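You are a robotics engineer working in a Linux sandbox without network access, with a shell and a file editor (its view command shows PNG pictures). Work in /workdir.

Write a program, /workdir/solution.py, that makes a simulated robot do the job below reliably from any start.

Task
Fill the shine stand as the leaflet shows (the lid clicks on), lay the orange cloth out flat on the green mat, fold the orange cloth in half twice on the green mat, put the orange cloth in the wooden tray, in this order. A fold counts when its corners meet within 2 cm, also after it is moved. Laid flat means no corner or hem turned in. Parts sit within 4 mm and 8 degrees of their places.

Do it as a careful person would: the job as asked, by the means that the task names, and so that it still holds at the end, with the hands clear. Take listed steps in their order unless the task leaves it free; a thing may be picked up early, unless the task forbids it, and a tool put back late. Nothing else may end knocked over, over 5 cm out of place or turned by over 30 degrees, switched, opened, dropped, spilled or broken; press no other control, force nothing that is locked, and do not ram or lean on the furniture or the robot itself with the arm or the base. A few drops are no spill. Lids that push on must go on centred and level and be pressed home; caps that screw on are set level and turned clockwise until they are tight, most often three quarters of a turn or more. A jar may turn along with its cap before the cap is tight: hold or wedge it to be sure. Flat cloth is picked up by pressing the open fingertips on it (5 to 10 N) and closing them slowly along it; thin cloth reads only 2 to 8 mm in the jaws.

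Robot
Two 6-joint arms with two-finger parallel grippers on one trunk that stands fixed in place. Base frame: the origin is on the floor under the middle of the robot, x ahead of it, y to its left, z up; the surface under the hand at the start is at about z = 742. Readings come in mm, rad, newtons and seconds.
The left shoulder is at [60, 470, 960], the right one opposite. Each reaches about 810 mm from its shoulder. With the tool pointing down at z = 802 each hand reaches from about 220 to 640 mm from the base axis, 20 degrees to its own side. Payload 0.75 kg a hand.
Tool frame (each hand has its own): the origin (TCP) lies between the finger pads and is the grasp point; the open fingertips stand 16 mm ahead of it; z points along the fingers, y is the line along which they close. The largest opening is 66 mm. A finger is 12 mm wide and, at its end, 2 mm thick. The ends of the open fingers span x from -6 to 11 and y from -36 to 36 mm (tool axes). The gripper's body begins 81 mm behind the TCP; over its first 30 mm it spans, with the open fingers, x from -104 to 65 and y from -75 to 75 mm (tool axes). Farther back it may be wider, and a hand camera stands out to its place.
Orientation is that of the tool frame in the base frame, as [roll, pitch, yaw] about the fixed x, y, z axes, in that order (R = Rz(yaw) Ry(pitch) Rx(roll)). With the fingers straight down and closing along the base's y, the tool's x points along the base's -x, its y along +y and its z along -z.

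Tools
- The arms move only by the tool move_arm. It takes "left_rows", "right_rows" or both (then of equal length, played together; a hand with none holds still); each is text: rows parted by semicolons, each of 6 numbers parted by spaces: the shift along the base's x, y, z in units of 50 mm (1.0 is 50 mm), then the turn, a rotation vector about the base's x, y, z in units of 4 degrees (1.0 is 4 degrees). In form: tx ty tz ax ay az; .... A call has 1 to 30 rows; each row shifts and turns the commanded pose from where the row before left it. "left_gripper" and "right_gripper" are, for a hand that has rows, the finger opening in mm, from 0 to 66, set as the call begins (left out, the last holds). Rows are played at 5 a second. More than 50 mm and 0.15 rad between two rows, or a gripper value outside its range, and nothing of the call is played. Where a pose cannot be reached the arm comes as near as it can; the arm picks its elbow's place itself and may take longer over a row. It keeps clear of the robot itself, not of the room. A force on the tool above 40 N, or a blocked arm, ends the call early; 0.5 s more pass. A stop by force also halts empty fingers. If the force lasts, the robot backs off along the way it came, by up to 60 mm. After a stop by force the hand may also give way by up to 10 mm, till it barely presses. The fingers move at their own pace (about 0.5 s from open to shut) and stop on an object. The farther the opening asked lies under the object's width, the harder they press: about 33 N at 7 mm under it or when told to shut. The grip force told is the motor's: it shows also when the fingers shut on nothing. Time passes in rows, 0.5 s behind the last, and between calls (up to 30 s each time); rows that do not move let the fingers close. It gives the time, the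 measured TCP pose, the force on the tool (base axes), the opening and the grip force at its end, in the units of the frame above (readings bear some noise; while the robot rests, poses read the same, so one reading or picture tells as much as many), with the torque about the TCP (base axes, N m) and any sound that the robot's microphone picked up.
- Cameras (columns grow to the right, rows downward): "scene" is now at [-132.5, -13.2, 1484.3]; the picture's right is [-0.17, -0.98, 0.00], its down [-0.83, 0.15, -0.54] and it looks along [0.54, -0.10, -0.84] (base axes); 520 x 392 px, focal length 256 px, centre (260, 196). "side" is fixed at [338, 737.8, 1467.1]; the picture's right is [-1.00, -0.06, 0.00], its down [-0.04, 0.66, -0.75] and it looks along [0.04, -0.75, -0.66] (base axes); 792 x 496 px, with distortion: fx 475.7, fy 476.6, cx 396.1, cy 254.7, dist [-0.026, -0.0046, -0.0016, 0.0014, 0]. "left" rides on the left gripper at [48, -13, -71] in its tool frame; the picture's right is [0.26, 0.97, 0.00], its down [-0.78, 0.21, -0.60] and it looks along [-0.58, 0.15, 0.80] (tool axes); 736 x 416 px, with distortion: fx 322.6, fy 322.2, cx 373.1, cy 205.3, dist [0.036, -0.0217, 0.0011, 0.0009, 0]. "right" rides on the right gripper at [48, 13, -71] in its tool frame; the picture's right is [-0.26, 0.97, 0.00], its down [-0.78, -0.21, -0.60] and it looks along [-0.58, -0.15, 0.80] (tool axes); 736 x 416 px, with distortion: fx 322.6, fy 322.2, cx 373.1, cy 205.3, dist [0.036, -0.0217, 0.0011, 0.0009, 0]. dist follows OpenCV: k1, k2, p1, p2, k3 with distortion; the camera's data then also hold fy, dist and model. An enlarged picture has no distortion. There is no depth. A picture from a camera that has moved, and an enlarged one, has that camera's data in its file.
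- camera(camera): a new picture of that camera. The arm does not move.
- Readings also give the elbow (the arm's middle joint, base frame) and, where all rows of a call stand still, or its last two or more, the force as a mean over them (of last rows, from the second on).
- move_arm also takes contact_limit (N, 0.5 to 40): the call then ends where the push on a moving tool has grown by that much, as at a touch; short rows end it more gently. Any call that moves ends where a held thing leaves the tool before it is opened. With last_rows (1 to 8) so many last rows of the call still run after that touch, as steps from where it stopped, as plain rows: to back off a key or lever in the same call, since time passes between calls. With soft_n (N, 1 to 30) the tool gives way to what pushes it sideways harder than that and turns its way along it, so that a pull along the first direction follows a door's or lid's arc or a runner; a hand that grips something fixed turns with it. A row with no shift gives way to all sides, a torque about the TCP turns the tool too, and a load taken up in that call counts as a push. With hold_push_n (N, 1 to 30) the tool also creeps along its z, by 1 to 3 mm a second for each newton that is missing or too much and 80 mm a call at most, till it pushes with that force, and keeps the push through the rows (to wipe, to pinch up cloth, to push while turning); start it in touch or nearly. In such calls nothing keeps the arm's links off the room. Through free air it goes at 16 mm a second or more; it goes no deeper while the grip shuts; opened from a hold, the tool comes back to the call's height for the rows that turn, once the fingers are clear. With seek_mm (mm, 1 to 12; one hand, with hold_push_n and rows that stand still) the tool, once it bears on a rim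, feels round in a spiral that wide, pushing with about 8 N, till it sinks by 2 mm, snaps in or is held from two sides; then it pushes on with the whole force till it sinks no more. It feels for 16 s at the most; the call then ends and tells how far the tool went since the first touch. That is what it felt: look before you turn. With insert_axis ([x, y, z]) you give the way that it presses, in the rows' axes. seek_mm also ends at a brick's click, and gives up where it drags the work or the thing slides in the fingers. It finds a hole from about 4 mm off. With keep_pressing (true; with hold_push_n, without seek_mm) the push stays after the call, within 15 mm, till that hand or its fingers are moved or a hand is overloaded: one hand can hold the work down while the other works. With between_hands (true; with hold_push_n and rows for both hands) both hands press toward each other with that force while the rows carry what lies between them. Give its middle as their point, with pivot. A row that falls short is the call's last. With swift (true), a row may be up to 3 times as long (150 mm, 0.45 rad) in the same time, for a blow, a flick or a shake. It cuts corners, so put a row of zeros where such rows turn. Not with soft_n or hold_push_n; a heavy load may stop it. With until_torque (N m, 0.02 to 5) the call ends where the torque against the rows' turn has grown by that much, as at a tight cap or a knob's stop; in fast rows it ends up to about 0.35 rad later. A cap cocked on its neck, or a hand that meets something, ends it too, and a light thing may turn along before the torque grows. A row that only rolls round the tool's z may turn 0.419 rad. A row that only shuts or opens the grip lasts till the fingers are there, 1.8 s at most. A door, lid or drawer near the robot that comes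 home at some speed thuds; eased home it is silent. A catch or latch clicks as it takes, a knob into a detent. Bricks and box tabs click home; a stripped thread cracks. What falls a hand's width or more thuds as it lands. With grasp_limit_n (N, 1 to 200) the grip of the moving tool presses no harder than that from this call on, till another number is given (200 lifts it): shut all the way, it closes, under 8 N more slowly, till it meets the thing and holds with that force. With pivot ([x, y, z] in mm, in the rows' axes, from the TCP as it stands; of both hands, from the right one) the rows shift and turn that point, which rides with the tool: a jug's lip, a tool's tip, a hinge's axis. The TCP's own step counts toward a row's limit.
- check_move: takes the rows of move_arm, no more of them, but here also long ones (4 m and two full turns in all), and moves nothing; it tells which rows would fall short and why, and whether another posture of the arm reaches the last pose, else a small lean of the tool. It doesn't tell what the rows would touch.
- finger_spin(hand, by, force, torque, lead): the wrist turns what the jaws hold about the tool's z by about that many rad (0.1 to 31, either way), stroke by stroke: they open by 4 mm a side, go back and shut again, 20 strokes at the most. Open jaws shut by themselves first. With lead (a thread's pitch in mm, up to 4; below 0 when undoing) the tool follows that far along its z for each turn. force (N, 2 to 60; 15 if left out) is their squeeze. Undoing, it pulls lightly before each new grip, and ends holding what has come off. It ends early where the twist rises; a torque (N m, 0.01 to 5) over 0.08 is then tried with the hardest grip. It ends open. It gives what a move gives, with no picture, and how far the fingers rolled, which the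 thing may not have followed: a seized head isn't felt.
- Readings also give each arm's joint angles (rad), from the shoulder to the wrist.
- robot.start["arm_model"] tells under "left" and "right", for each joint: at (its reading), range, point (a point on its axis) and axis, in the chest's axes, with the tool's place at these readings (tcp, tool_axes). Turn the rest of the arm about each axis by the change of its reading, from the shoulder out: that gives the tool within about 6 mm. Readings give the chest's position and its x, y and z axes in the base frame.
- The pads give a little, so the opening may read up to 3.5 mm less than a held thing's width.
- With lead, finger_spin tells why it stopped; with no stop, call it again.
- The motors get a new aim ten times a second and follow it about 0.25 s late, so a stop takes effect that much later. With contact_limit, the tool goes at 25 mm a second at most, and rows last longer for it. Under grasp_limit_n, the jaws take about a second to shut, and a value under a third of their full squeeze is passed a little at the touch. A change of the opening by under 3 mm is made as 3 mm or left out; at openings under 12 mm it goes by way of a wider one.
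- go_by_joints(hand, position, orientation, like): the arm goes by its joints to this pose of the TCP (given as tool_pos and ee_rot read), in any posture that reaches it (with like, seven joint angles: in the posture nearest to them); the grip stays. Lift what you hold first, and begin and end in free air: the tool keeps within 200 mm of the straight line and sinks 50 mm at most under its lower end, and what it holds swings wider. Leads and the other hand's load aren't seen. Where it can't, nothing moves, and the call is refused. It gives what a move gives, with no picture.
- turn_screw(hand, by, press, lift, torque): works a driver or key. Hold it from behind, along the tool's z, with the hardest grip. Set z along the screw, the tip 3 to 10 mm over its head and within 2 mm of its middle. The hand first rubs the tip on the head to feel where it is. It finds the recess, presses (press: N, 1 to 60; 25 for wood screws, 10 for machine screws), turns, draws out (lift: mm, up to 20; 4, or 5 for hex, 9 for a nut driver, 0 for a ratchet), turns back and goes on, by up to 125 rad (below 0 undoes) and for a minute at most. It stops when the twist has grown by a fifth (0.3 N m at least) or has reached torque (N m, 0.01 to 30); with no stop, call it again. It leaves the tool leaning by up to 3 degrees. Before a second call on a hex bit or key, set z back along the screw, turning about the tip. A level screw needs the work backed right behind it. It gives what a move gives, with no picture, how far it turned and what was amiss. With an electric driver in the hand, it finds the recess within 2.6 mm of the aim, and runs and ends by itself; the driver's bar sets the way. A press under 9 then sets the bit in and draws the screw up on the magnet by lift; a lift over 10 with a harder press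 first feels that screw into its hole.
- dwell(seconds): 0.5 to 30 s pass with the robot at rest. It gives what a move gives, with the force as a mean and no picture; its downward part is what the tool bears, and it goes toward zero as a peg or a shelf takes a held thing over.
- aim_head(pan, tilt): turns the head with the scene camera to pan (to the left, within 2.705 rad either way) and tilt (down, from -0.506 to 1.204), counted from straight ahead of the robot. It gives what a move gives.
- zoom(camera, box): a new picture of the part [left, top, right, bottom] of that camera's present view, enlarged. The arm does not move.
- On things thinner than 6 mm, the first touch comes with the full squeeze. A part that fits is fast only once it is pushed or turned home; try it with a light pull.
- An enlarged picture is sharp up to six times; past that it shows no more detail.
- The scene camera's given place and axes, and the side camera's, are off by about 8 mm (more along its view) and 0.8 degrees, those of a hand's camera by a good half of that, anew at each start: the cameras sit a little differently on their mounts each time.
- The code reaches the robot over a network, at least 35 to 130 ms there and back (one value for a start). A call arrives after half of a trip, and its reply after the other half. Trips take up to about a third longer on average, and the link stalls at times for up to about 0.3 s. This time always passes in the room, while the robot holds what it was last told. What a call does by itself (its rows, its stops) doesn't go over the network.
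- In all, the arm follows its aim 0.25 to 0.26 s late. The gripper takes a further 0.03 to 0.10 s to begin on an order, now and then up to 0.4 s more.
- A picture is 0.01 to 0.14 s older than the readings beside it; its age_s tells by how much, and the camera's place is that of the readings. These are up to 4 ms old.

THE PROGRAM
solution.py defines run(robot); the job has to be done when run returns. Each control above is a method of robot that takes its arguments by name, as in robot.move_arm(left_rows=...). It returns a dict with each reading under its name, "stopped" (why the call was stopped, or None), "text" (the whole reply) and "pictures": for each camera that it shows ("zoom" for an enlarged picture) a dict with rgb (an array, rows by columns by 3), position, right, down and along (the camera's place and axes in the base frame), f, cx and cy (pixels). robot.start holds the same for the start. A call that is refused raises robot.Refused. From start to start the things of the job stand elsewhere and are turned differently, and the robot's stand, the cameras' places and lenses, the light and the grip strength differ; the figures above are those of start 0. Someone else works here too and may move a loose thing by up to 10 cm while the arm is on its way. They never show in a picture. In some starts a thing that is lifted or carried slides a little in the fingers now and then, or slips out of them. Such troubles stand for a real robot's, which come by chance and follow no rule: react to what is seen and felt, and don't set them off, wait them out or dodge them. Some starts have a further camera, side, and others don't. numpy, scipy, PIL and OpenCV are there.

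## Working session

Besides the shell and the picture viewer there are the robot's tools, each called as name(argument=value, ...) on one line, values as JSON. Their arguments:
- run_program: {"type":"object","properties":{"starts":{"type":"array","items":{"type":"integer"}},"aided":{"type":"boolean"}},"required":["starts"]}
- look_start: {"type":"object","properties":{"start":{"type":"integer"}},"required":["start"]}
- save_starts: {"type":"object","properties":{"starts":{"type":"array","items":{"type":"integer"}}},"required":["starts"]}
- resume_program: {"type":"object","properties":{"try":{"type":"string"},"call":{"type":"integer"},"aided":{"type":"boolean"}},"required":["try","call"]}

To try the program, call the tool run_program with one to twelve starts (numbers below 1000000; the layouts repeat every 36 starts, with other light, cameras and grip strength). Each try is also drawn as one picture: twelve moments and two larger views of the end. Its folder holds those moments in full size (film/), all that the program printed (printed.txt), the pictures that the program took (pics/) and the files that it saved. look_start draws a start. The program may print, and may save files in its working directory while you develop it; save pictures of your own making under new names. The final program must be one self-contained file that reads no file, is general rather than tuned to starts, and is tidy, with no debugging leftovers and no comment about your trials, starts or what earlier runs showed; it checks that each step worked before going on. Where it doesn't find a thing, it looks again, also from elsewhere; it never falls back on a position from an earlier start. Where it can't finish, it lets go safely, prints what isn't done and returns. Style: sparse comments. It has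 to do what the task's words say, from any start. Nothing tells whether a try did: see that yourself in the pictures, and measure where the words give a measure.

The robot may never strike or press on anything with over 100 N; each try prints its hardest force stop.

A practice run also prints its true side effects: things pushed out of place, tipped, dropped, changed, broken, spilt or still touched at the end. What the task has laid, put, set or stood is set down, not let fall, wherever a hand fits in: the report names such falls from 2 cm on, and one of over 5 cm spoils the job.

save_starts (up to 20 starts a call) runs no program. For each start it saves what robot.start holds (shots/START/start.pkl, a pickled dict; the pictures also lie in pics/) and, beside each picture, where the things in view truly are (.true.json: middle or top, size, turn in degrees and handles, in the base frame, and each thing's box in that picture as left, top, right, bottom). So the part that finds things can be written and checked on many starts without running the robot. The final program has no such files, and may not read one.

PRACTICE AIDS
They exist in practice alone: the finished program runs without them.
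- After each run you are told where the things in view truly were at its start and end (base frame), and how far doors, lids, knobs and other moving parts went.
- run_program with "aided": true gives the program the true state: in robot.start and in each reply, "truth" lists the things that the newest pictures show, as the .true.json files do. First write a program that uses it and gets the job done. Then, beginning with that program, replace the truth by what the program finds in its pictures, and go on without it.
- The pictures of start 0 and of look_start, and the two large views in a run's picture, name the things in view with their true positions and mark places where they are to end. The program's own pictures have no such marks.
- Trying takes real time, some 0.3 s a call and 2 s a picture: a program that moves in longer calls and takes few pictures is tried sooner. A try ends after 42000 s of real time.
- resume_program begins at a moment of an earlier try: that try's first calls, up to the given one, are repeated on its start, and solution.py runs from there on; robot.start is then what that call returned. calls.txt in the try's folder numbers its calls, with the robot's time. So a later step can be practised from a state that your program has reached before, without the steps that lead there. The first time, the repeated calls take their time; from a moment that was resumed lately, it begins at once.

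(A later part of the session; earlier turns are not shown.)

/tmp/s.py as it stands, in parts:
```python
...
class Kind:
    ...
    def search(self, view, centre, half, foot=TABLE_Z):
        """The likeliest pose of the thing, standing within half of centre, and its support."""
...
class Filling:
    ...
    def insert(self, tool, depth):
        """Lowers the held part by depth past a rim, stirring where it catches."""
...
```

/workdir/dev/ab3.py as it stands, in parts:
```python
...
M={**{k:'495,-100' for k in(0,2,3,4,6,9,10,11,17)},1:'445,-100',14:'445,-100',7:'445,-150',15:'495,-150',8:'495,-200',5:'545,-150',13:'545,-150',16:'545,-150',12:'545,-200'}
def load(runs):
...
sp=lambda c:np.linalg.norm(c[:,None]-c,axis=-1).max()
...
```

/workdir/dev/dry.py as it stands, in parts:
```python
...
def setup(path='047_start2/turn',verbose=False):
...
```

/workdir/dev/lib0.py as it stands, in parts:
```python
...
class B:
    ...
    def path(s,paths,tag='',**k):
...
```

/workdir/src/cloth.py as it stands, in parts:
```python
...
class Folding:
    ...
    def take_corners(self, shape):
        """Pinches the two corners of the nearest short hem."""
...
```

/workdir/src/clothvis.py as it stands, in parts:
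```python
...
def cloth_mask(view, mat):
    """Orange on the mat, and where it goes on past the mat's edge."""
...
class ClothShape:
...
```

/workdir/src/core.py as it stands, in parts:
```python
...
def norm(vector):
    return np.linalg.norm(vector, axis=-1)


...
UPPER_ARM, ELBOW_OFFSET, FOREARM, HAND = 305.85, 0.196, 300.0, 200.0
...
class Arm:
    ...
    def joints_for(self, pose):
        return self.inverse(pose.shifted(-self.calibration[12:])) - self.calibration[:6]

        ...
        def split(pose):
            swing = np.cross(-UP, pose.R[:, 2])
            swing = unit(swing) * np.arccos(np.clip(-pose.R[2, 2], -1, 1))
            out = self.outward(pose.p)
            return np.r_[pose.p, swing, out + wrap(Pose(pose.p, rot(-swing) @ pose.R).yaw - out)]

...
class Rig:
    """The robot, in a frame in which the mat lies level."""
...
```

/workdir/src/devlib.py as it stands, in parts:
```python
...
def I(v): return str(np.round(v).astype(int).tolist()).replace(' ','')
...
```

View /workdir/tmp/v.png

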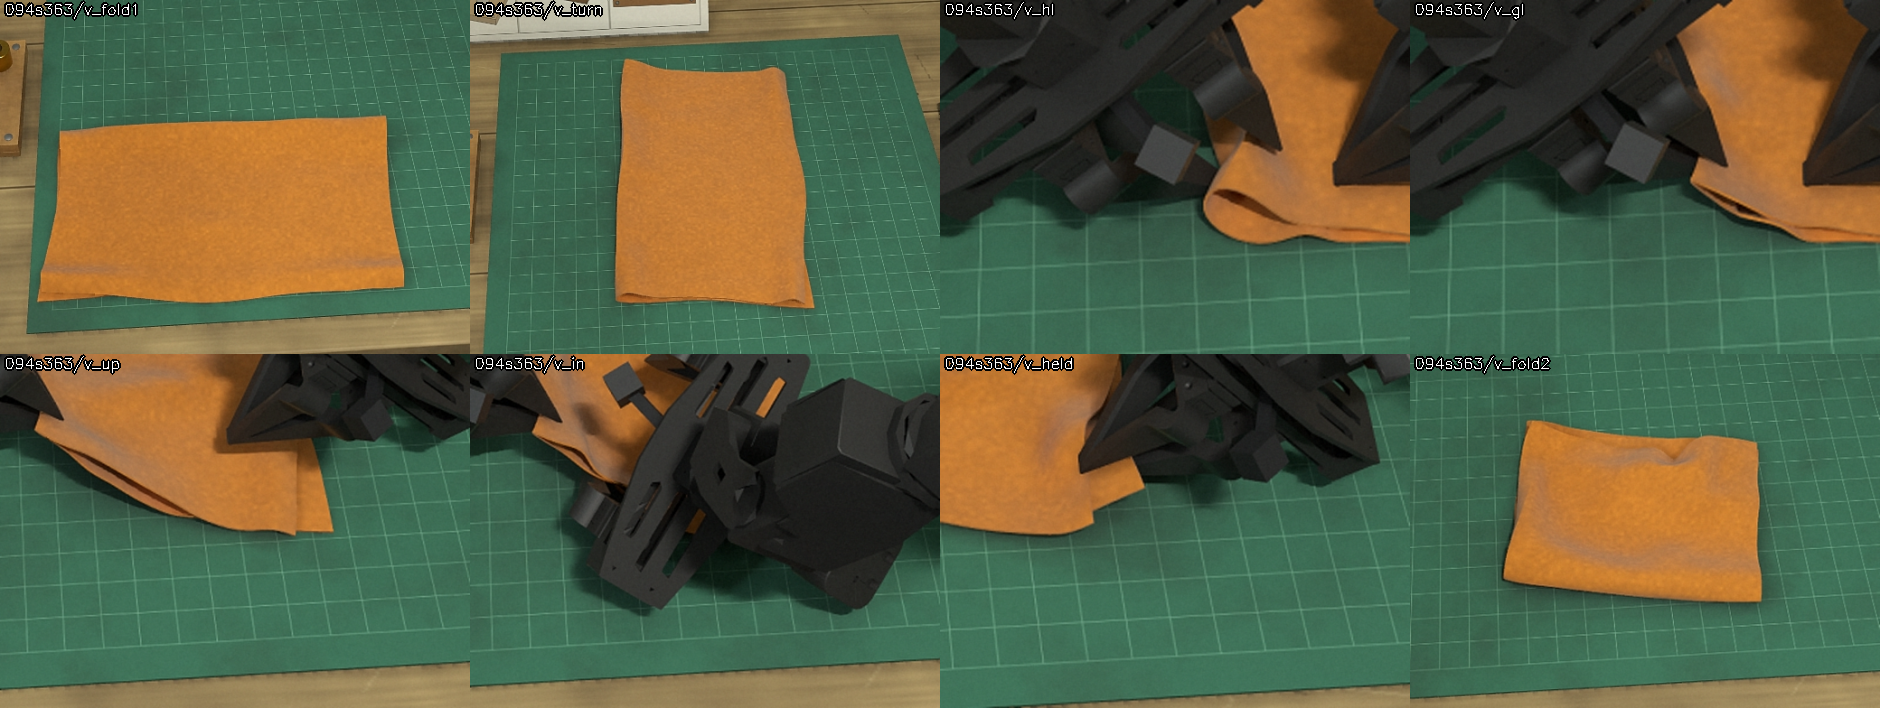

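```bash
cd /workdir; cat > dev/ab5.py <<'E'
"take_end statistics"
import glob,re,sys,numpy as np
from ab3 import M,sp
rows=[]
for d in sum([sorted(glob.glob('/workdir/runs/%s_*'%r)) for r in sys.argv[1:]],[]):
    S={}; held=[]; span=o=None; tips={}
    for l in open(d+'/log.txt'):
        w=l.split(); m=re.search(r'\[\[.*?\]\]',l); c=m and np.array(eval(m.group(0)))
        if w[0]=='TR' and w[1]=='held': held.append(float(w[-1])); S['hc']=c; continue
        if c is None or len(c)!=4 or w[0] not in('NOTE','TR'): continue
        if w[1]=='l0': held=[]
        S[w[1]]=c
        if w[1]=='up': span=int(w[4])
        if w[1] in('l0','l1','l2'): tips[w[1]]=eval(w[4])
        if w[1]=='l2': o=float(w[-2].strip('[,'))
    if 'up' not in S: continue
    g=lambda k:(S[k][3]-S[k][0])[:2]
    print('%s %-13s'%(M.get(int(d.split('start')[-1])%36),d.split('/')[-1]),'w %3d'%S['l0'][0][1],'l0 %3d %3d'%tuple(-g('l0')),'up %3d %3d'%tuple(g('up')),'span',span,'o',o,'tip',tips['l0'],tips['l1'],'held',held,'END %.0f'%sp(S['tray']) if 'tray' in S else '')
E
cd dev; python3 ab5.py 088 094 080 081 | cut -c1-170
```

```text
495,-100 088_start216  w 168 l0  11  -2 up  10  -3 span 139 o 2.0 tip [-6, 2, 8] [-6, 22, 9] held [2.5] END 17
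445,-100 088_start217  w 174 l0   7   5 up   7   7 span 143 o 2.2 tip [-6, 6, 12] [-2, 24, 9] held [2.2] END 12
495,-100 088_start218  w 173 l0   5   4 up   6   8 span 140 o 2.1 tip [-5, 3, 10] [-2, 23, 9] held [2.3] END 20
495,-100 088_start219  w 175 l0   8   6 up   7   9 span 141 o 2.2 tip [-4, 3, 10] [-1, 23, 8] held [2.6] END 16
495,-100 088_start220  w 174 l0   8   3 up   7   5 span 144 o 2.2 tip [-7, 5, 11] [-4, 22, 9] held [2.5] END 13
495,-100 088_start222  w 172 l0   6   1 up   6   5 span 142 o 2.2 tip [-3, 3, 9] [-4, 20, 10] held [2.5] END 12
445,-150 088_start223  w 172 l0   8   5 up   6   6 span 140 o 2.3 tip [-5, 2, 9] [-5, 22, 11] held [2.3] END 11
495,-200 088_start224  w 173 l0   8   1 up   8   3 span 142 o 2.2 tip [-4, 3, 9] [-2, 23, 9] held [2.2] END 13
495,-100 088_start226  w 174 l0   6   3 up   5   4 span 144 o 2.2 tip [-7, 5, 10] [-5, 24, 9] held [2.4] END 13
495,-100 088_start227  w 174 l0   7   6 up   6   7 span 143 o 2.2 tip [-4, 4, 9] [-5, 22, 9] held [2.2] END 13
495,-100 094_start225  w 172 l0   9   5 up   9   6 span 140 o 2.2 tip [-4, 2, 9] [-5, 21, 10] held [2.4] END 12
495,-100 094_start254  w 174 l0   5   4 up   5   6 span 144 o 2.0 tip [-6, 3, 9] [-4, 21, 8] held [2.4] END 14
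495,-150 094_start267  w 174 l0   5   8 up   4   9 span 139 o 2.0 tip [-6, 5, 11] [-5, 22, 10] held [2.2] END 12
545,-150 094_start268  w 175 l0   5   7 up   4  10 span 147 o 2.1 tip [-6, 5, 11] [-3, 22, 9] held [2.5] END 16
495,-100 094_start288  w 173 l0   7   4 up   5   5 span 148 o 2.0 tip [-5, 2, 9] [-6, 24, 13] held [2.4] END 13
495,-100 094_start330  w 174 l0   7   6 up   6   7 span 140 o 2.1 tip [-7, 5, 12] [-2, 24, 9] held [2.3] END 16
445,-100 094_start361  w 174 l0   4   5 up   4   9 span 142 o 2.1 tip [-6, 4, 11] [-2, 23, 9] held [2.3] END 14
495,-100 094_start363  w 176 l0   4   9 up  -2  22 span 153 o 2.2 tip [-6, 3, 11] [-3, 25, 10] held [1.9, 2.2] END 33
495,-200 094_start368  w 163 l0  13   5 up  11   6 span 129 o 3.1 tip [-5, 2, 9] [-5, 20, 9] held [2.0, 2.4] END 32
495,-100 094_start371  w 173 l0   6   6 up   6   7 span 143 o 2.3 tip [-4, 3, 10] [-2, 22, 9] held [2.5] END 14
545,-150 094_start401  w 175 l0   3   7 up   2  10 span 144 o 2.2 tip [-5, 4, 11] [-7, 20, 9] held [2.2] END 14
495,-100 094_start407  w 175 l0   7   6 up   7   7 span 144 o 2.1 tip [-5, 5, 11] [-3, 22, 9] held [2.5] END 15
495,-100 080_start72   w 172 l0   4   0 up   4   4 span 140 o 2.3 tip [-6, 3, 9] [-1, 23, 9] held [2.5] END 14
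545,-150 080_start77   w 174 l0   1   6 up   1   8 span 141 o 2.2 tip [-5, 4, 10] [-2, 23, 8] held [2.5] END 14
495,-100 080_start78   w 172 l0   2   0 up   2   2 span 139 o 2.2 tip [-6, 3, 9] [-5, 23, 9] held [2.5] END 16
495,-200 080_start80   w 174 l0   5   5 up   4   8 span 144 o 2.2 tip [-4, 2, 10] [-1, 22, 9] held [2.3] END 15
495,-100 080_start81   w 173 l0   4   3 up   3   5 span 143 o 2.2 tip [-6, 2, 8] [-4, 23, 9] held [2.4] END 13
545,-200 080_start84   w 166 l0   1  -3 up   0  -4 span 143 o 2.2 tip [-6, 4, 9] [-5, 21, 9] held [2.5, 2.5] END 25
545,-150 080_start85   w 171 l0   2   4 up   2   5 span 140 o 2.1 tip [-6, 3, 10] [-5, 22, 9] held [2.1] END 16
445,-100 080_start86   w 169 l0   8  -2 up   8  -1 span 139 o 2.2 tip [-7, 4, 13] [-4, 22, 9] held [2.5] END 11
495,-150 080_start87   w 170 l0   5   0 up   5   5 span 138 o 2.2 tip [-4, 2, 9] [-6, 21, 10] held [2.5] END 16
545,-150 080_start88   w 173 l0   2   8 up   2   8 span 141 o 2.2 tip [-4, 2, 10] [-5, 22, 10] held [2.4] END 16
445,-100 081_start109  w 174 l0   5   6 up   4   7 span 142 o 2.2 tip [-5, 3, 10] [-5, 22, 10] held [2.2] 
445,-150 081_start115  w 171 l0   4   7 up   2   8 span 140 o 2.2 tip [-6, 2, 9] [-3, 22, 9] held [2.2] 
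495,-200 081_start116  w 171 l0   4   4 up   3   7 span 141 o 2.2 tip [-4, 3, 9] [-4, 21, 9] held [2.5] 
545,-200 081_start120  w 174 l0   4   8 up   3   8 span 144 o 2.3 tip [-5, 5, 12] [-5, 22, 11] held [2.6] END 20
545,-150 081_start121  w 173 l0   5   4 up   5   6 span 143 o 2.3 tip [-5, 3, 9] [-1, 23, 9] held [2.3] 
545,-200 081_start156  w 167 l0   7  -2 up   6  -1 span 138 o 2.1 tip [-4, 4, 10] [-7, 20, 11] held [2.5] END 22
495,-100 081_start74   w 173 l0   6   6 up   5   9 span 143 o 2.2 tip [-4, 5, 9] [-4, 22, 9] held [2.3] 
495,-100 081_start75   w 175 l0   4   6 up   3   8 span 144 o 2.2 tip [-5, 2, 9] [-2, 23, 9] held [2.2] END 17
495,-100 081_start76   w 173 l0   5   3 up   4   6 span 139 o 2.2 tip [-6, 4, 9] [-3, 22, 9] held [2.3] 
495,-100 081_start82   w 174 l0   3   7 up   3   6 span 143 o 2.2 tip [-7, 5, 11] [-5, 22, 9] held [2.5] 
495,-100 081_start83   w 175 l0   4   5 up   2   7 span 143 o 2.3 tip [-4, 4, 9] [-4, 24, 8] held [2.3] 
495,-100 081_start89   w 172 l0   3   6 up   2   7 span 140 o 2.2 tip [-5, 4, 9] [-4, 23, 9] held [2.4] 
```

```bash
cd /workdir/dev; python3 ab5.py $(seq -f %03g 60 87) 2>/dev/null | grep -E "held \[[0-9.]+, " | cut -c1-170; python3 ab5.py $(seq -f %03g 70 94) 2>/dev/null | awk '/END/{n++; if($NF>20){b++; print}} END{print n,b}' | cut -c1-170
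```

```text
 
```

```bash
cd /workdir/dev; ls ../runs | cut -d_ -f1 | uniq -c | tail -32 | tr '\n' ' '; sed -i "s/^    S={}; held=\[\]; span=o=None; tips={}/    S={}; held=[]; span=o=None; tips={}\n    if not __import__('os').path.exists(d+'\/log.txt'): continue/; s/^        w=l.split(); m=/        w=l.split() or ['']; m=/" ab5.py; for r in $(seq -f %03g 66 94); do python3 ab5.py $r 2>/dev/null; done > ../tmp/all5.txt; wc -l ../tmp/all5.txt; grep -E "held \[[0-9.]+, " ../tmp/all5.txt | cut -c1-170; echo; awk '/END/{n++; if($NF>20){b++; print}} END{print n,b}' ../tmp/all5.txt | cut -c1-170
```

```text
      1 058       1 059       1 060       1 061       1 062       1 063       1 064       8 065       8 066       1 067       1 068       8 069      10 070      10 071       9 072      10 073       9 074      10 075      12 076       8 077      12 078      10 079      12 080      12 081       2 082       2 083      12 084      12 085      12 086      12 087      12 088      12 094 132 ../tmp/all5.txt
495,-200 074_start8    w 166 l0   9  -4 up   7  -9 span 129 o 2.8 tip [0, 3, 9] [-1, 30, 10] held [1.6, 1.6, 2.8] END 74
495,-100 076_start0    w 176 l0 -18  16 up -16  22 span 142 o 2.3 tip [0, 2, 10] [0, 22, 11] held [2.3, 2.3, 2.7] 
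545,-200 080_start84   w 166 l0   1  -3 up   0  -4 span 143 o 2.2 tip [-6, 4, 9] [-5, 21, 9] held [2.5, 2.5] END 25
495,-200 086_start8    w 169 l0  -2  10 up  -1  10 span 143 o 2.1 tip [-4, 3, 10] [-3, 22, 9] held [2.5, 2.5, 2.3] END 31
495,-100 094_start363  w 176 l0   4   9 up  -2  22 span 153 o 2.2 tip [-6, 3, 11] [-3, 25, 10] held [1.9, 2.2] END 33
495,-200 094_start368  w 163 l0  13   5 up  11   6 span 129 o 3.1 tip [-5, 2, 9] [-5, 20, 9] held [2.0, 2.4] END 32

445,-100 074_start1    w 167 l0   7  -3 up   7  -3 span 131 o 2.2 tip [-2, 5, 11] [0, 29, 11] held [2.2] END 21
545,-200 074_start12   w 165 l0  10  -2 up   6   2 span 142 o 1.9 tip [-4, 4, 19] [-3, 28, 14] held [2.2] END 26
545,-150 074_start16   w 166 l0  10  -2 up   9  -4 span 128 o 2.1 tip [-5, 3, 18] [-1, 28, 12] held [2.6] END 32
495,-100 074_start3    w 166 l0  12  -6 up   9  -3 span 130 o 2.1 tip [-2, 3, 14] [0, 28, 11] held [2.7] END 23
545,-150 074_start5    w 164 l0  12  -5 up   9  -2 span 124 o 2.0 tip [1, 2, 7] [0, 29, 10] held [2.6] END 24
445,-150 074_start7    w 168 l0  12  -5 up  10  -1 span 130 o 2.3 tip [-2, 4, 10] [0, 30, 13] held [2.5] END 22
495,-200 074_start8    w 166 l0   9  -4 up   7  -9 span 129 o 2.8 tip [0, 3, 9] [-1, 30, 10] held [1.6, 1.6, 2.8] END 74
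445,-100 076_start1    w 169 l0  10  -2 up   9   0 span 138 o 2.2 tip [-3, 3, 11] [1, 24, 11] held [2.5] END 21
545,-150 076_start13   w 170 l0   8   3 up   6   0 span 136 o 2.3 tip [-1, 5, 10] [-1, 23, 9] held [2.3] END 21
495,-100 076_start2    w 169 l0  13  -1 up  11  -1 span 136 o 2.4 tip [-1, 5, 9] [1, 21, 9] held [2.5] END 21
495,-100 076_start3    w 170 l0   9  -3 up   9  -1 span 137 o 2.4 tip [-4, 4, 13] [1, 23, 10] held [2.4] END 21
545,-150 076_start5    w 168 l0   9  -1 up   8  -1 span 135 o 2.2 tip [3, 4, 9] [-5, 22, 16] held [2.6] END 25
495,-200 076_start8    w 166 l0  10  -4 up   7  -3 span 134 o 2.2 tip [-3, 4, 11] [0, 23, 8] held [2.3] END 29
495,-150 077_start15   w 171 l0   3   4 up   0   4 span 139 o 2.1 tip [-2, 4, 9] [-2, 23, 10] held [2.5] END 23
545,-200 080_start84   w 166 l0   1  -3 up   0  -4 span 143 o 2.2 tip [-6, 4, 9] [-5, 21, 9] held [2.5, 2.5] END 25
545,-200 081_start156  w 167 l0   7  -2 up   6  -1 span 138 o 2.1 tip [-4, 4, 10] [-7, 20, 11] held [2.5] END 22
495,-100 084_start183  w 172 l0 -10   9 up -10  15 span 142 o 2.1 tip [-7, 4, 11] [-2, 26, 9] held [2.1] END 28
545,-150 084_start185  w 173 l0   2   8 up  -1   8 span 140 o 2.4 tip [-3, 5, 9] [-4, 23, 8] held [2.4] END 30
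445,-150 084_start187  w 170 l0   2   5 up   2   5 span 140 o 2.1 tip [-6, 3, 9] [-4, 20, 9] held [2.4] END 23
545,-150 085_start13   w 170 l0  12  -4 up  14  -4 span 137 o 2.3 tip [-5, 3, 11] [-4, 21, 9] held [2.3] END 27
495,-100 085_start3    w 167 l0   8  -7 up   8  -4 span 133 o 2.4 tip [-6, 2, 8] [-3, 23, 9] held [2.4] END 27
495,-200 085_start8    w 168 l0  15  -5 up  14  -4 span 132 o 2.9 tip [-5, 3, 9] [-3, 22, 9] held [2.4] END 29
495,-100 086_start0    w 171 l0  -3   8 up  -1  14 span 144 o 2.0 tip [-5, 3, 9] [-4, 22, 9] held [2.3] END 26
445,-100 086_start14   w 154 l0  14   7 up  18   7 span 122 o 2.1 tip [-5, 3, 10] [-3, 21, 8] held [2.3] END 24
495,-150 086_start15   w 165 l0  23  23 up  23  25 span 137 o 2.1 tip [-4, 3, 8] [-4, 22, 9] held [2.7] END 33
495,-200 086_start8    w 169 l0  -2  10 up  -1  10 span 143 o 2.1 tip [-4, 3, 10] [-3, 22, 9] held [2.5, 2.5, 2.3] END 31
495,-100 087_start0    w 173 l0  -2   4 up  -2   7 span 142 o 2.0 tip [-5, 1, 9] [-4, 22, 12] held [2.3] END 29
495,-200 087_start8    w 166 l0   6   3 up   5   2 span 137 o 2.2 tip [-4, 2, 9] [-5, 21, 10] held [2.5] END 24
495,-100 087_start9    w 164 l0  24  18 up  23  18 span 133 o 2.3 tip [-5, 3, 10] [-4, 21, 8] held [2.9] END 23
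495,-100 094_start363  w 176 l0   4   9 up  -2  22 span 153 o 2.2 tip [-6, 3, 11] [-3, 25, 10] held [1.9, 2.2] END 33
495,-200 094_start368  w 163 l0  13   5 up  11   6 span 129 o 3.1 tip [-5, 2, 9] [-5, 20, 9] held [2.0, 2.4] END 32
122 31
```

```bash
cd /workdir; grep -hE "^TR (held|t3|up)" runs/080_start84/log.txt runs/086_start8/log.txt runs/088_start224/log.txt runs/081_start156/log.txt runs/081_start120/log.txt| cut -c1-120; python3 dev/ab3.py 088 094; for r in 088 094; do grep -h "^TR held" runs/${r}_*/log.txt | cut -c9-60; done | paste - - -
```

```text
TR up [[0,6,1],[293,27,1],[299,6,1],[0,2,4]] span 143 [-11,2,0]
TR t3 [[-3,22,7],[289,27,1],[293,5,1],[-2,20,13]] tip [28,49,32] lag [0,-1,1] F [-4,0,2] [2.2, 65.6]
TR held [26,7] [[25,-2,7],[23,3,14]] 2.5
TR t3 [[-3,23,15],[286,29,1],[290,6,1],[-4,22,16]] tip [28,56,31] lag [0,0,0] F [-3,-1,2] [2.2, 65.5]
TR held [32,18] [[32,-1,13],[30,1,19]] 2.5
TR up [[-12,5,19],[279,3,1],[288,14,1],[-13,15,1]] span 143 [-10,7,0]
TR t3 [[-18,24,26],[275,5,1],[283,17,1],[-16,31,2]] tip [28,50,30] lag [0,0,-1] F [-4,-1,2] [2.1, 66.0]
TR held [45,4] [[41,9,23],[40,-9,1]] 2.5
TR t3 [[-19,16,21],[270,5,1],[280,18,1],[-19,34,4]] tip [27,56,30] lag [-1,0,-1] F [-4,0,2] [2.1, 66.0]
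TR held [43,7] [[40,9,31],[41,-4,6]] 2.5
TR t3 [[-17,12,20],[270,5,1],[280,18,1],[-16,33,6]] tip [27,62,31] lag [-1,0,-1] F [-3,0,2] [2.1, 65.5]
TR held [37,34] [[40,3,37],[40,-4,12]] 2.3
TR up [[-3,0,1],[297,-8,1],[302,-1,2],[5,3,3]] span 142 [-11,6,0]
TR t3 [[-4,15,11],[292,-6,1],[297,1,2],[-1,26,12]] tip [28,50,31] lag [0,0,-1] F [-3,0,2] [2.2, 66.0]
TR held [27,18] [[24,-5,18],[20,2,13]] 2.2
TR up [[1,1,1],[298,3,1],[306,-4,1],[7,0,2]] span 138 [-11,7,0]
TR t3 [[4,14,17],[295,2,1],[303,-4,1],[5,21,15]] tip [29,50,31] lag [1,0,-1] F [-4,-2,3] [2.1, 65.9]
TR held [26,25] [[23,-4,18],[18,-1,19]] 2.5
TR up [[0,0,1],[295,9,2],[303,3,1],[3,8,3]] span 144 [-9,4,0]
TR t3 [[0,13,16],[289,11,2],[296,4,1],[-2,24,11]] tip [27,50,31] lag [-1,-1,0] F [-4,-1,3] [2.3, 65.5]
TR held [25,17] [[25,0,18],[23,1,14]] 2.6
                         F1 Rx  Ry  Lx  Ly | tray Rx  Ry  Lx  Ly  dx  dy | z | end
495,-100 088_start216  TT  10   2  10  -4  |       4  -1 -11   3   0  -9  | 15  4  5 13  | 17
445,-100 088_start217       9   4   7   5  |      -2  -4  -8   7   0  -2  | 12  4  5  9  | 12
495,-100 088_start218       9   2   6   4  |      -3  -3   1  13  10   7  | 10  4  4  9  | 20
495,-100 088_start219       9   4   7   6  |      -1  -1  -9  13   1   7  | 13  4  5 10  | 16
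495,-100 088_start220       8   5   9   4  |      -2  -2  -5  12   1   2  | 11  4  5  9  | 13
495,-100 088_start222       9   2   7   1  |      -2  -2  -5  11   0   0  |  9  4  5  7  | 12
445,-150 088_start223      12   3   8   6  |       2  -4  -3  10   5   3  | 11  4  5  8  | 11
495,-200 088_start224  TT   5   7   8   1  |       0   1  -8   5  -8  -1  | 15  4  5  9  | 13
495,-100 088_start226      10   0   6   4  |      -1  -5  -3  13   2   0  |  9  4  5  8  | 13
495,-100 088_start227       9   2   7   6  |      -1  -4  -5  12   4   4  | 10  4  5  8  | 13
495,-100 094_start225      10   4   9   5  |       0  -5  -4  11   2   1  | 11  4  5  9  | 12
495,-100 094_start254       8   3   6   5  |      -2  -2  -3  14   1   2  | 11  4  5  9  | 14
495,-150 094_start267       8   6   5   8  |      -1  -3  -3  11   1  -3  | 10  4  5  8  | 12
545,-150 094_start268       5   5   4   7  |       0  -2  -2  16  -3   3  | 11  4  5  9  | 16
495,-100 094_start288      10  -3   7   5  |      -2  -5  -4  12   4   2  | 13  4  4 10  | 13
495,-100 094_start330       8   6   7   6  |       1  -3 -10  12  -8  -2  | 13  4  5 10  | 16
445,-100 094_start361       6  -1   3   5  |      -1  -5  -3  14   1   3  | 11  4  5  9  | 14
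495,-100 094_start363       8  -3   3   8  |     -13  -5   8  31  -6   0  |  4  4  4 12  | 33
495,-200 094_start368  TT   5   9  12   4  |       1  -2 -22  -4 -14 -16  |  7  4  5  7  | 32
495,-100 094_start371      10   4   7   7  |      -2  -4  -2  14  -1   4  | 12  4  4  9  | 14
545,-150 094_start401       7  -4   4   8  |      -2  -6  -3  14   1   0  |  9  4  4  9  | 14
495,-100 094_start407      10   2   6   5  |      -1  -3  -3  14   1   4  | 13  4  5 10  | 15
[28,23] [[25,-8,18],[17,-2,22]] 2.5	[26,21] [[24,-6,19],[17,0,13]] 2.2	[28,23] [[25,-5,17],[19,-2,10]] 2.3
[25,20] [[21,-5,17],[15,-1,8]] 2.6	[25,17] [[21,-4,16],[15,0,9]] 2.5	[22,17] [[22,-1,16],[16,1,12]] 2.5
[26,22] [[23,-6,21],[17,-1,12]] 2.3	[27,18] [[24,-5,18],[20,2,13]] 2.2	[26,19] [[24,-2,18],[20,0,12]] 2.4
[27,17] [[25,-3,16],[20,0,8]] 2.2	[26,21] [[24,-4,20],[16,-1,15]] 2.4	[27,22] [[24,-5,16],[20,-2,9]] 2.4
[26,21] [[23,-5,20],[20,-2,11]] 2.2	[25,18] [[23,-4,17],[21,1,8]] 2.5	[27,24] [[28,-3,19],[23,0,12]] 2.4
[19,17] [[19,-2,16],[13,1,8]] 2.3	[24,17] [[23,-1,17],[20,1,10]] 2.3	[27,25] [[23,-6,22],[31,-1,-6]] 1.9
[27,32] [[24,-6,30],[33,-2,2]] 2.2	[9,-1] [[-8,2,26],[-11,0,15]] 2.0	[10,26] [[8,0,32],[-7,2,28]] 2.4
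[25,18] [[23,-4,17],[17,0,8]] 2.5	[25,20] [[24,-2,19],[22,2,9]] 2.2	[26,18] [[24,-4,17],[19,-1,8]] 2.5
```

```bash
cd /workdir; grep -n -B9 -A2 "98 N" runs/081_start83/log.txt | cut -c1-200 | head -40; cat src/clothvis.py; cat dev/full.py
```

```text
104-NOTE turn_over FL,FR,NR,NL [[36,-97,1],[-80,-42,1],[-98,108,10],[-118,75,1]] seen 
105-state turn_over at call 315
106-still 841 0
107-shut 324 l -6.8 -2.1 -0.7 F2 -4 12 o2.3 r -3.5 5.5 1.2 F-3 -1 12 o2.3
108-lift 325 l -4.1 -4.6 6.7 F6 -8 -4 o2.3 r -1.1 5.0 3.2 F4 4 -3 o2.3
109-NOTE flat0 FL,FR,NR,NL [[-194,-20,1],[-172,89,2],[87,180,1],[106,-102,11]] seen 
110-RESULT flat 0.83 [111,275,283,311]
111-state flat0 at call 335
112-SAY flatten the cloth does not lie flat
113:STOPPED 338 stopped in row 17 (left hand): the force on the tool passed its limit at 98 N (the readings are from after the stop); the commanded pose is now the measured one
114-SAY spread a move was cut short
115:STOPPED 343 stopped in row 17 (left hand): the force on the tool passed its limit at 98 N (the readings are from after the stop); the commanded pose is now the measured one
116-SAY turn_over a move was cut short
117-TROUBLE the cloth could not be folded neatly
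from core import *
from calib import *
from clear import *

# ---------------------------------------------------------------- seeing the cloth

CLOTH_WIDTH, CLOTH_LENGTH = 290.0, 350.0


def unclipped(rgb):
    """The picture with its red made up from how yellow it is, where that has run into the top of the range."""
    red, green, blue = np.moveaxis(rgb + 8.0, -1, 0)
    likely = np.maximum(0.88 * green * (green / blue) ** 0.8 - red, 0)
    return np.dstack([rgb[..., 0] + likely * np.clip((blur(rgb[..., 0], 0.8) - 240) / 8, 0, 1), rgb[..., 1:]])


def chroma(rgb):
    logs = np.log(blur(unclipped(rgb), 0.8) + 8)
    return logs[..., :2] - logs[..., 1:]


def cloth_mask(view, mat):
    """Orange on the mat, and where it goes on past the mat's edge."""
    pixels = np.stack(np.meshgrid(*map(np.arange, view.size)), -1)
    beyond = np.abs(mat.local(view.on_level(pixels, MAT_Z))[..., :2]).max(-1) - MAT_HALF
    tint = chroma(view.rgb)
    red, light = tint[..., 0], blur(unclipped(view.rgb)[..., 0], 0.8)
    sure = cv2.erode(largest_blob((beyond < -4) & (red > 0.2) & (tint[..., 1] > 0.25)), disc(3)) > 0
    if sure.sum() < 200:
        return None
    cloth, bright = np.median(red[sure]), np.median(light[sure])
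    rim = (beyond > 4) & (beyond < 14) & (light > 0.4 * bright)
    wood = np.percentile(red[rim], 40) if rim.any() else 0.4 * cloth
    green = (beyond < -4) & (red < -0.2)
    dull = np.median(light[green]) if green.any() else 0.3 * bright
    on_mat = (beyond < -1.5) & (red > 0.08) & ((light > (bright + dull) / 2) | (red > 0.6 * cloth))
    off_mat = (beyond < 90) & (red > 0.3 * wood + 0.7 * cloth) & (light > 0.75 * bright)
    mask = cv2.morphologyEx((on_mat | off_mat).astype(np.uint8), cv2.MORPH_OPEN, disc(1))
    labels = cv2.connectedComponents(mask)[1]
    return ndimage.binary_fill_holes(labels == np.bincount(labels[sure & (mask > 0)]).argmax())


def even_outline(view, mask, z):
    """The mask's outline at height z, anticlockwise, a point to the millimetre."""
    points = view.on_level(ndimage.gaussian_filter1d(outline(mask), 0.8, axis=0, mode="wrap"), z)
    if cv2.contourArea(points[:, :2].astype(np.float32), True) < 0:
        points = points[::-1]
    points = np.r_[points, points[:1]]
    run = np.r_[0, np.cumsum(norm(np.diff(points, axis=0)))]
    return np.stack([np.interp(np.arange(0, run[-1]), run, column) for column in points.T], -1)


class Corner:
    """A corner of an outline, from straight lines fitted to either side of it."""

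    def __init__(self, edge, index, span=32):
        self.index = index
        lines, self.kink = [], 0.0
        for side in (-1, 1):
            points = edge[(index + side * np.arange(5, 55)) % len(edge), :2]
            self.kink = max(self.kink, np.ptp(points @ np.linalg.svd(points - points.mean(0))[2][1]))
            points = edge[(index + side * np.arange(6, span)) % len(edge), :2]
            direction = np.linalg.svd(points - points.mean(0))[2][0]
            lines.append((points.mean(0), direction * np.sign(direction @ (points[-1] - points[0]))))
        (a, u), (b, v) = lines
        self.angle = np.arccos(np.clip(u @ v, -1, 1))
        self.inward = heading(u + v)
        meet = a + u * np.linalg.lstsq(np.c_[u, -v], b - a, rcond=None)[0][0]
        self.p = at_height(meet if norm(meet - edge[index, :2]) < 7 else edge[index], MAT_Z)
        self.bluntness = norm(meet - edge[index, :2])


class ClothShape:
    def __init__(self, view, mask, z=MAT_Z + 2):
        self.view, self.mask = view, mask
        self.edge = edge = even_outline(view, mask, z)
        flat = edge[:, :2].astype(np.float32)
        self.area = cv2.contourArea(flat)
        moments = cv2.moments(flat)
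        self.centre = np.array([moments["m10"] / moments["m00"], moments["m01"] / moments["m00"], MAT_Z])
        before, after = unit(edge - np.roll(edge, 16, 0)), unit(np.roll(edge, -16, 0) - edge)
        turn = np.arctan2(np.cross(before, after)[:, 2], (before * after).sum(1))
        sharp = (turn == ndimage.maximum_filter1d(turn, 31, mode="wrap")) & (turn > 0.8)
        self.corners = [Corner(edge, index) for index in np.flatnonzero(sharp)]

    def box(self):
        """The smallest box round the cloth: its pose, turned least from the base's axes, and its sides."""
        centre, size, angle = cv2.minAreaRect(self.edge[:, :2].astype(np.float32))
        yaw = wrap(np.radians(angle), np.pi / 2)
        swapped = abs(np.sin(np.radians(angle) - yaw)) > 0.5
        return Pose(at_height(centre, MAT_Z), rot_z(yaw)), np.array(size[::-1] if swapped else size)

    def corner_toward(self, frame, way):
        return Corner(self.edge, (frame.local(self.edge)[:, :2] @ way).argmax())

    def extremes(self):
        """The outermost corners: near left, near right, far right, far left."""
        return [self.corner_toward(self.box()[0], way) for way in ((-1, 1), (-1, -1), (1, -1), (1, 1))]

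    def edge_at(self, frame, x):
        """The outline's point at x on the frame's +y side."""
        local = frame.local(self.edge)
        y = (local[:, 1] - 9 * np.maximum(np.abs(local[:, 0] - x) - 5, 0)).max()
        return at_height(frame.apply([x, y, 0]), MAT_Z)

    def sides(self):
        """The lengths of the near, right, far and left side."""
        points = np.array([corner.p for corner in self.extremes()])
        return norm(points - np.roll(points, -1, 0))

    def slant(self):
        """The cloth is cut a little askew: 1 if its diagonal from near right to far left is the longer one, else -1."""
        a, b, c, d = (corner.p for corner in self.extremes())
        return 1 if norm(b - d) > norm(a - c) + 4 else -1

    def creases(self, margin):
        """The area of the dark lines that tucks and edges make more than margin inside the outline."""
        scale, light = self.view.scale(self.centre), blur(unclipped(self.view.rgb)[..., 0], 0.7)
        dark = light < 0.7 * cv2.morphologyEx(light, cv2.MORPH_CLOSE, disc(4 * scale))
        return cv2.erode(self.mask.astype(np.uint8), disc(margin * scale))[dark].sum() / scale ** 2

    def measures(self, long, short, leeway):
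        """Whether it is about a rectangle of that size."""
        size = np.sort(self.box()[1])
        return np.abs(size - [short, long]).max() < leeway and self.area > 0.8 * size.prod()

    def is_doubled(self):
        return self.measures(CLOTH_WIDTH + 25, CLOTH_LENGTH / 2 + 13, 28)

    def is_flat(self, leeway):
        log('is_flat', I(self.sides()), I([c.kink for c in self.extremes()]), I([c.angle * 57.3 for c in self.extremes()]), int(self.creases(4)), round(self.area / 290 / 350, 3))  # DEV
        return (self.area > 0.97 * CLOTH_WIDTH * CLOTH_LENGTH and self.creases(4) < 15
                and (self.sides() > [CLOTH_WIDTH - 10 - leeway, CLOTH_LENGTH - 11 - leeway] * 2).all()
                and all(corner.kink < 6.5 + leeway and 1.2 < corner.angle < 1.85 + leeway / 16
                        for corner in self.extremes()))

    def is_folded_once(self):
        log('is_folded', I(self.sides()), int(self.creases(4)))  # DEV
        return self.creases(14) < 17 and np.abs(self.sides() - [CLOTH_WIDTH + 6, CLOTH_LENGTH / 2 + 3] * 2).max() < 19

    def is_folded_twice(self):
        return self.measures(CLOTH_LENGTH / 2 + 10, CLOTH_WIDTH / 2 + 18, 24)

    def still_in(self, view, mat):
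        """Whether a new picture, in which the arms may hide much, has the outline in the same place."""
        outward = np.cross(unit(np.roll(self.edge, -6, 0) - np.roll(self.edge, 6, 0)), UP)
        points = np.array([self.edge - 4 * outward, self.edge + 4 * outward])
        points = points[:, np.abs(mat.local(points[1])[:, :2]).max(1) < MAT_HALF - 3]
        red = sample(chroma(view.rgb), view.project(points))[..., 0] * [[1], [-1]]
        log('still', (red > 0.25).sum(), (red < -0.25).sum())  # DEV
        return (red < -0.25).sum() < 25 + 0.05 * (red > 0.25).sum()


def outlooks(rig, point, radius):
    """Views of a place from the head, and then from the right hand if that is idle."""
    arm = rig.right
    for view in (rig.head_view(point, radius + more) for more in (0, 160)):
        hide_arm(view, arm)
        yield view
    if norm(arm.aim.p - arm.home.p) < 40:
        view = look_from_hand(rig, arm, point, distance=380)
        rig.park(arm)
        yield view


def see_cloth(rig, mat, point=None, radius=330, height=2):
    for view in outlooks(rig, mat.p - [25, 0, 0] if point is None else point, radius):
        mask = cloth_mask(view, mat)
        if mask is not None:
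            return ClothShape(view, mask, MAT_Z + height)
    raise Trouble("the cloth was not found on the mat")


def far_corner(edge, frame, side):
    """An outline's far corner on that side of the frame; midway between those of two layers where both show."""
    local = frame.local(edge)[:, :2] * [1, side]
    near = norm(local - local[local.sum(1).argmax()]) < 24
    return at_height(edge[near][(local[near] @ [[2, 1], [1, 2]]).argmax(0)].mean(0), MAT_Z)


def corner_under_hand(rig, arm, mat, expected):
    """Finds a corner anew that lies below the cloth which the hand holds."""
    view = hand_view(rig, arm)
    cv2.imwrite('v_low%s.png' % arm.side[0], view.rgb[..., ::-1])  # DEV
    mask = cloth_mask(view, mat)
    edge = np.empty((0, 3)) if mask is None else even_outline(view, mask, MAT_Z + 3)
    below = arm.pose.local(edge)[:, 1] * np.sign(arm.pose.R[2, 1]) < -12
    edge = edge[below & (norm(edge - expected.p) < 55)]
    found = far_corner(edge, expected, 1 if arm is rig.left else -1) if len(edge) else expected.p
    return Pose(found, expected.R) if norm(found - expected.p) < 20 else expected


def see_cloth_in_tray(rig, tray, earlier):
    """Finds the cloth against the wood by the tint that it had in an earlier picture."""
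    view = rig.head_view(tray.p, 260)
    like = (chroma(view.rgb) > 0.72 * np.median(chroma(earlier.view.rgb)[earlier.mask], 0)).all(2)
    mask = largest_blob(cv2.morphologyEx(like.astype(np.uint8), cv2.MORPH_OPEN, disc(3)))
    if mask.sum() < 500:
        return None
    return ClothShape(view, cv2.fillConvexPoly(mask, cv2.convexHull(np.int32(outline(mask))), 1) > 0, MAT_Z + 8)
import sys; sys.path.insert(0,'/workdir/src')
import main
V={}
def run(robot):
    main.P.update(V.get(main.start_no(),{})); main.run(robot)
```

```bash
cd /workdir/tmp; sed -n 335,346p ../runs/081_start83/calls.txt; ls ../runs/081_start83/film ../runs/081_start83/k*flat0*; cat > sw2.py <<'E'
import sys,pickle,glob; sys.path.insert(0,'/workdir/src'); sys.path.insert(0,'/workdir/dev')
import dry
from cloth import *
import cloth
f=dry.setup('081_start83/flat0',verbose=True)
view,mat,F,c=pickle.load(open(sorted(glob.glob('/workdir/runs/081_start83/k*flat0.pkl'))[-1],'rb'))
import clothvis; clothvis.log=lambda *a:None
shape=ClothShape(view,cloth_mask(view,mat)); f.round=3
print(mat.p,[ (I(c.p),round(c.angle,2),round(c.bluntness)) for c in shape.corners])
pl=Rig.play
def play(self,paths,**k):
    for a,ps in paths.items():
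        q=np.array([a.joints_for(p) for p in ps]); print(a.side,len(ps)); 
        if len(ps)>10: print(np.c_[q,[norm(p.p-p.R[:,2]*HAND-a.shoulder) for p in ps],[p.p for p in ps]].round(2)[10:])
    return pl(self,paths,**k)
Rig.play=play
try: f.take_corners(shape)
except Exception as e: print(repr(e))
E
python3 sw2.py 2>&1 | head -50
```

```text
335 509.3 s zoom
336 510.4 s move_arm
337 510.5 s zoom
338 514.6 s move_arm
339 515.4 s go_by_joints
340 516.1 s go_by_joints
341 519.8 s move_arm
342 519.8 s zoom
343 523.9 s move_arm
344 524.7 s go_by_joints
345 525.5 s go_by_joints
346 529.2 s move_arm
../runs/081_start83/k16 flat0.pkl
../runs/081_start83/k33 flat0.pkl
[ 492.47 -102.1   742.  ] [('[579,77,742]', np.float64(1.75), 2), ('[283,-36,742]', np.float64(2.49), 10), ('[298,-120,742]', np.float64(1.32), 2), ('[277,-159,742]', np.float64(1.67), 4), ('[607,-221,742]', np.float64(1.4), 6)]
Miss('no two corners of the cloth are in sight')ls: cannot access '../runs/081_start83/film': No such file or directory
```

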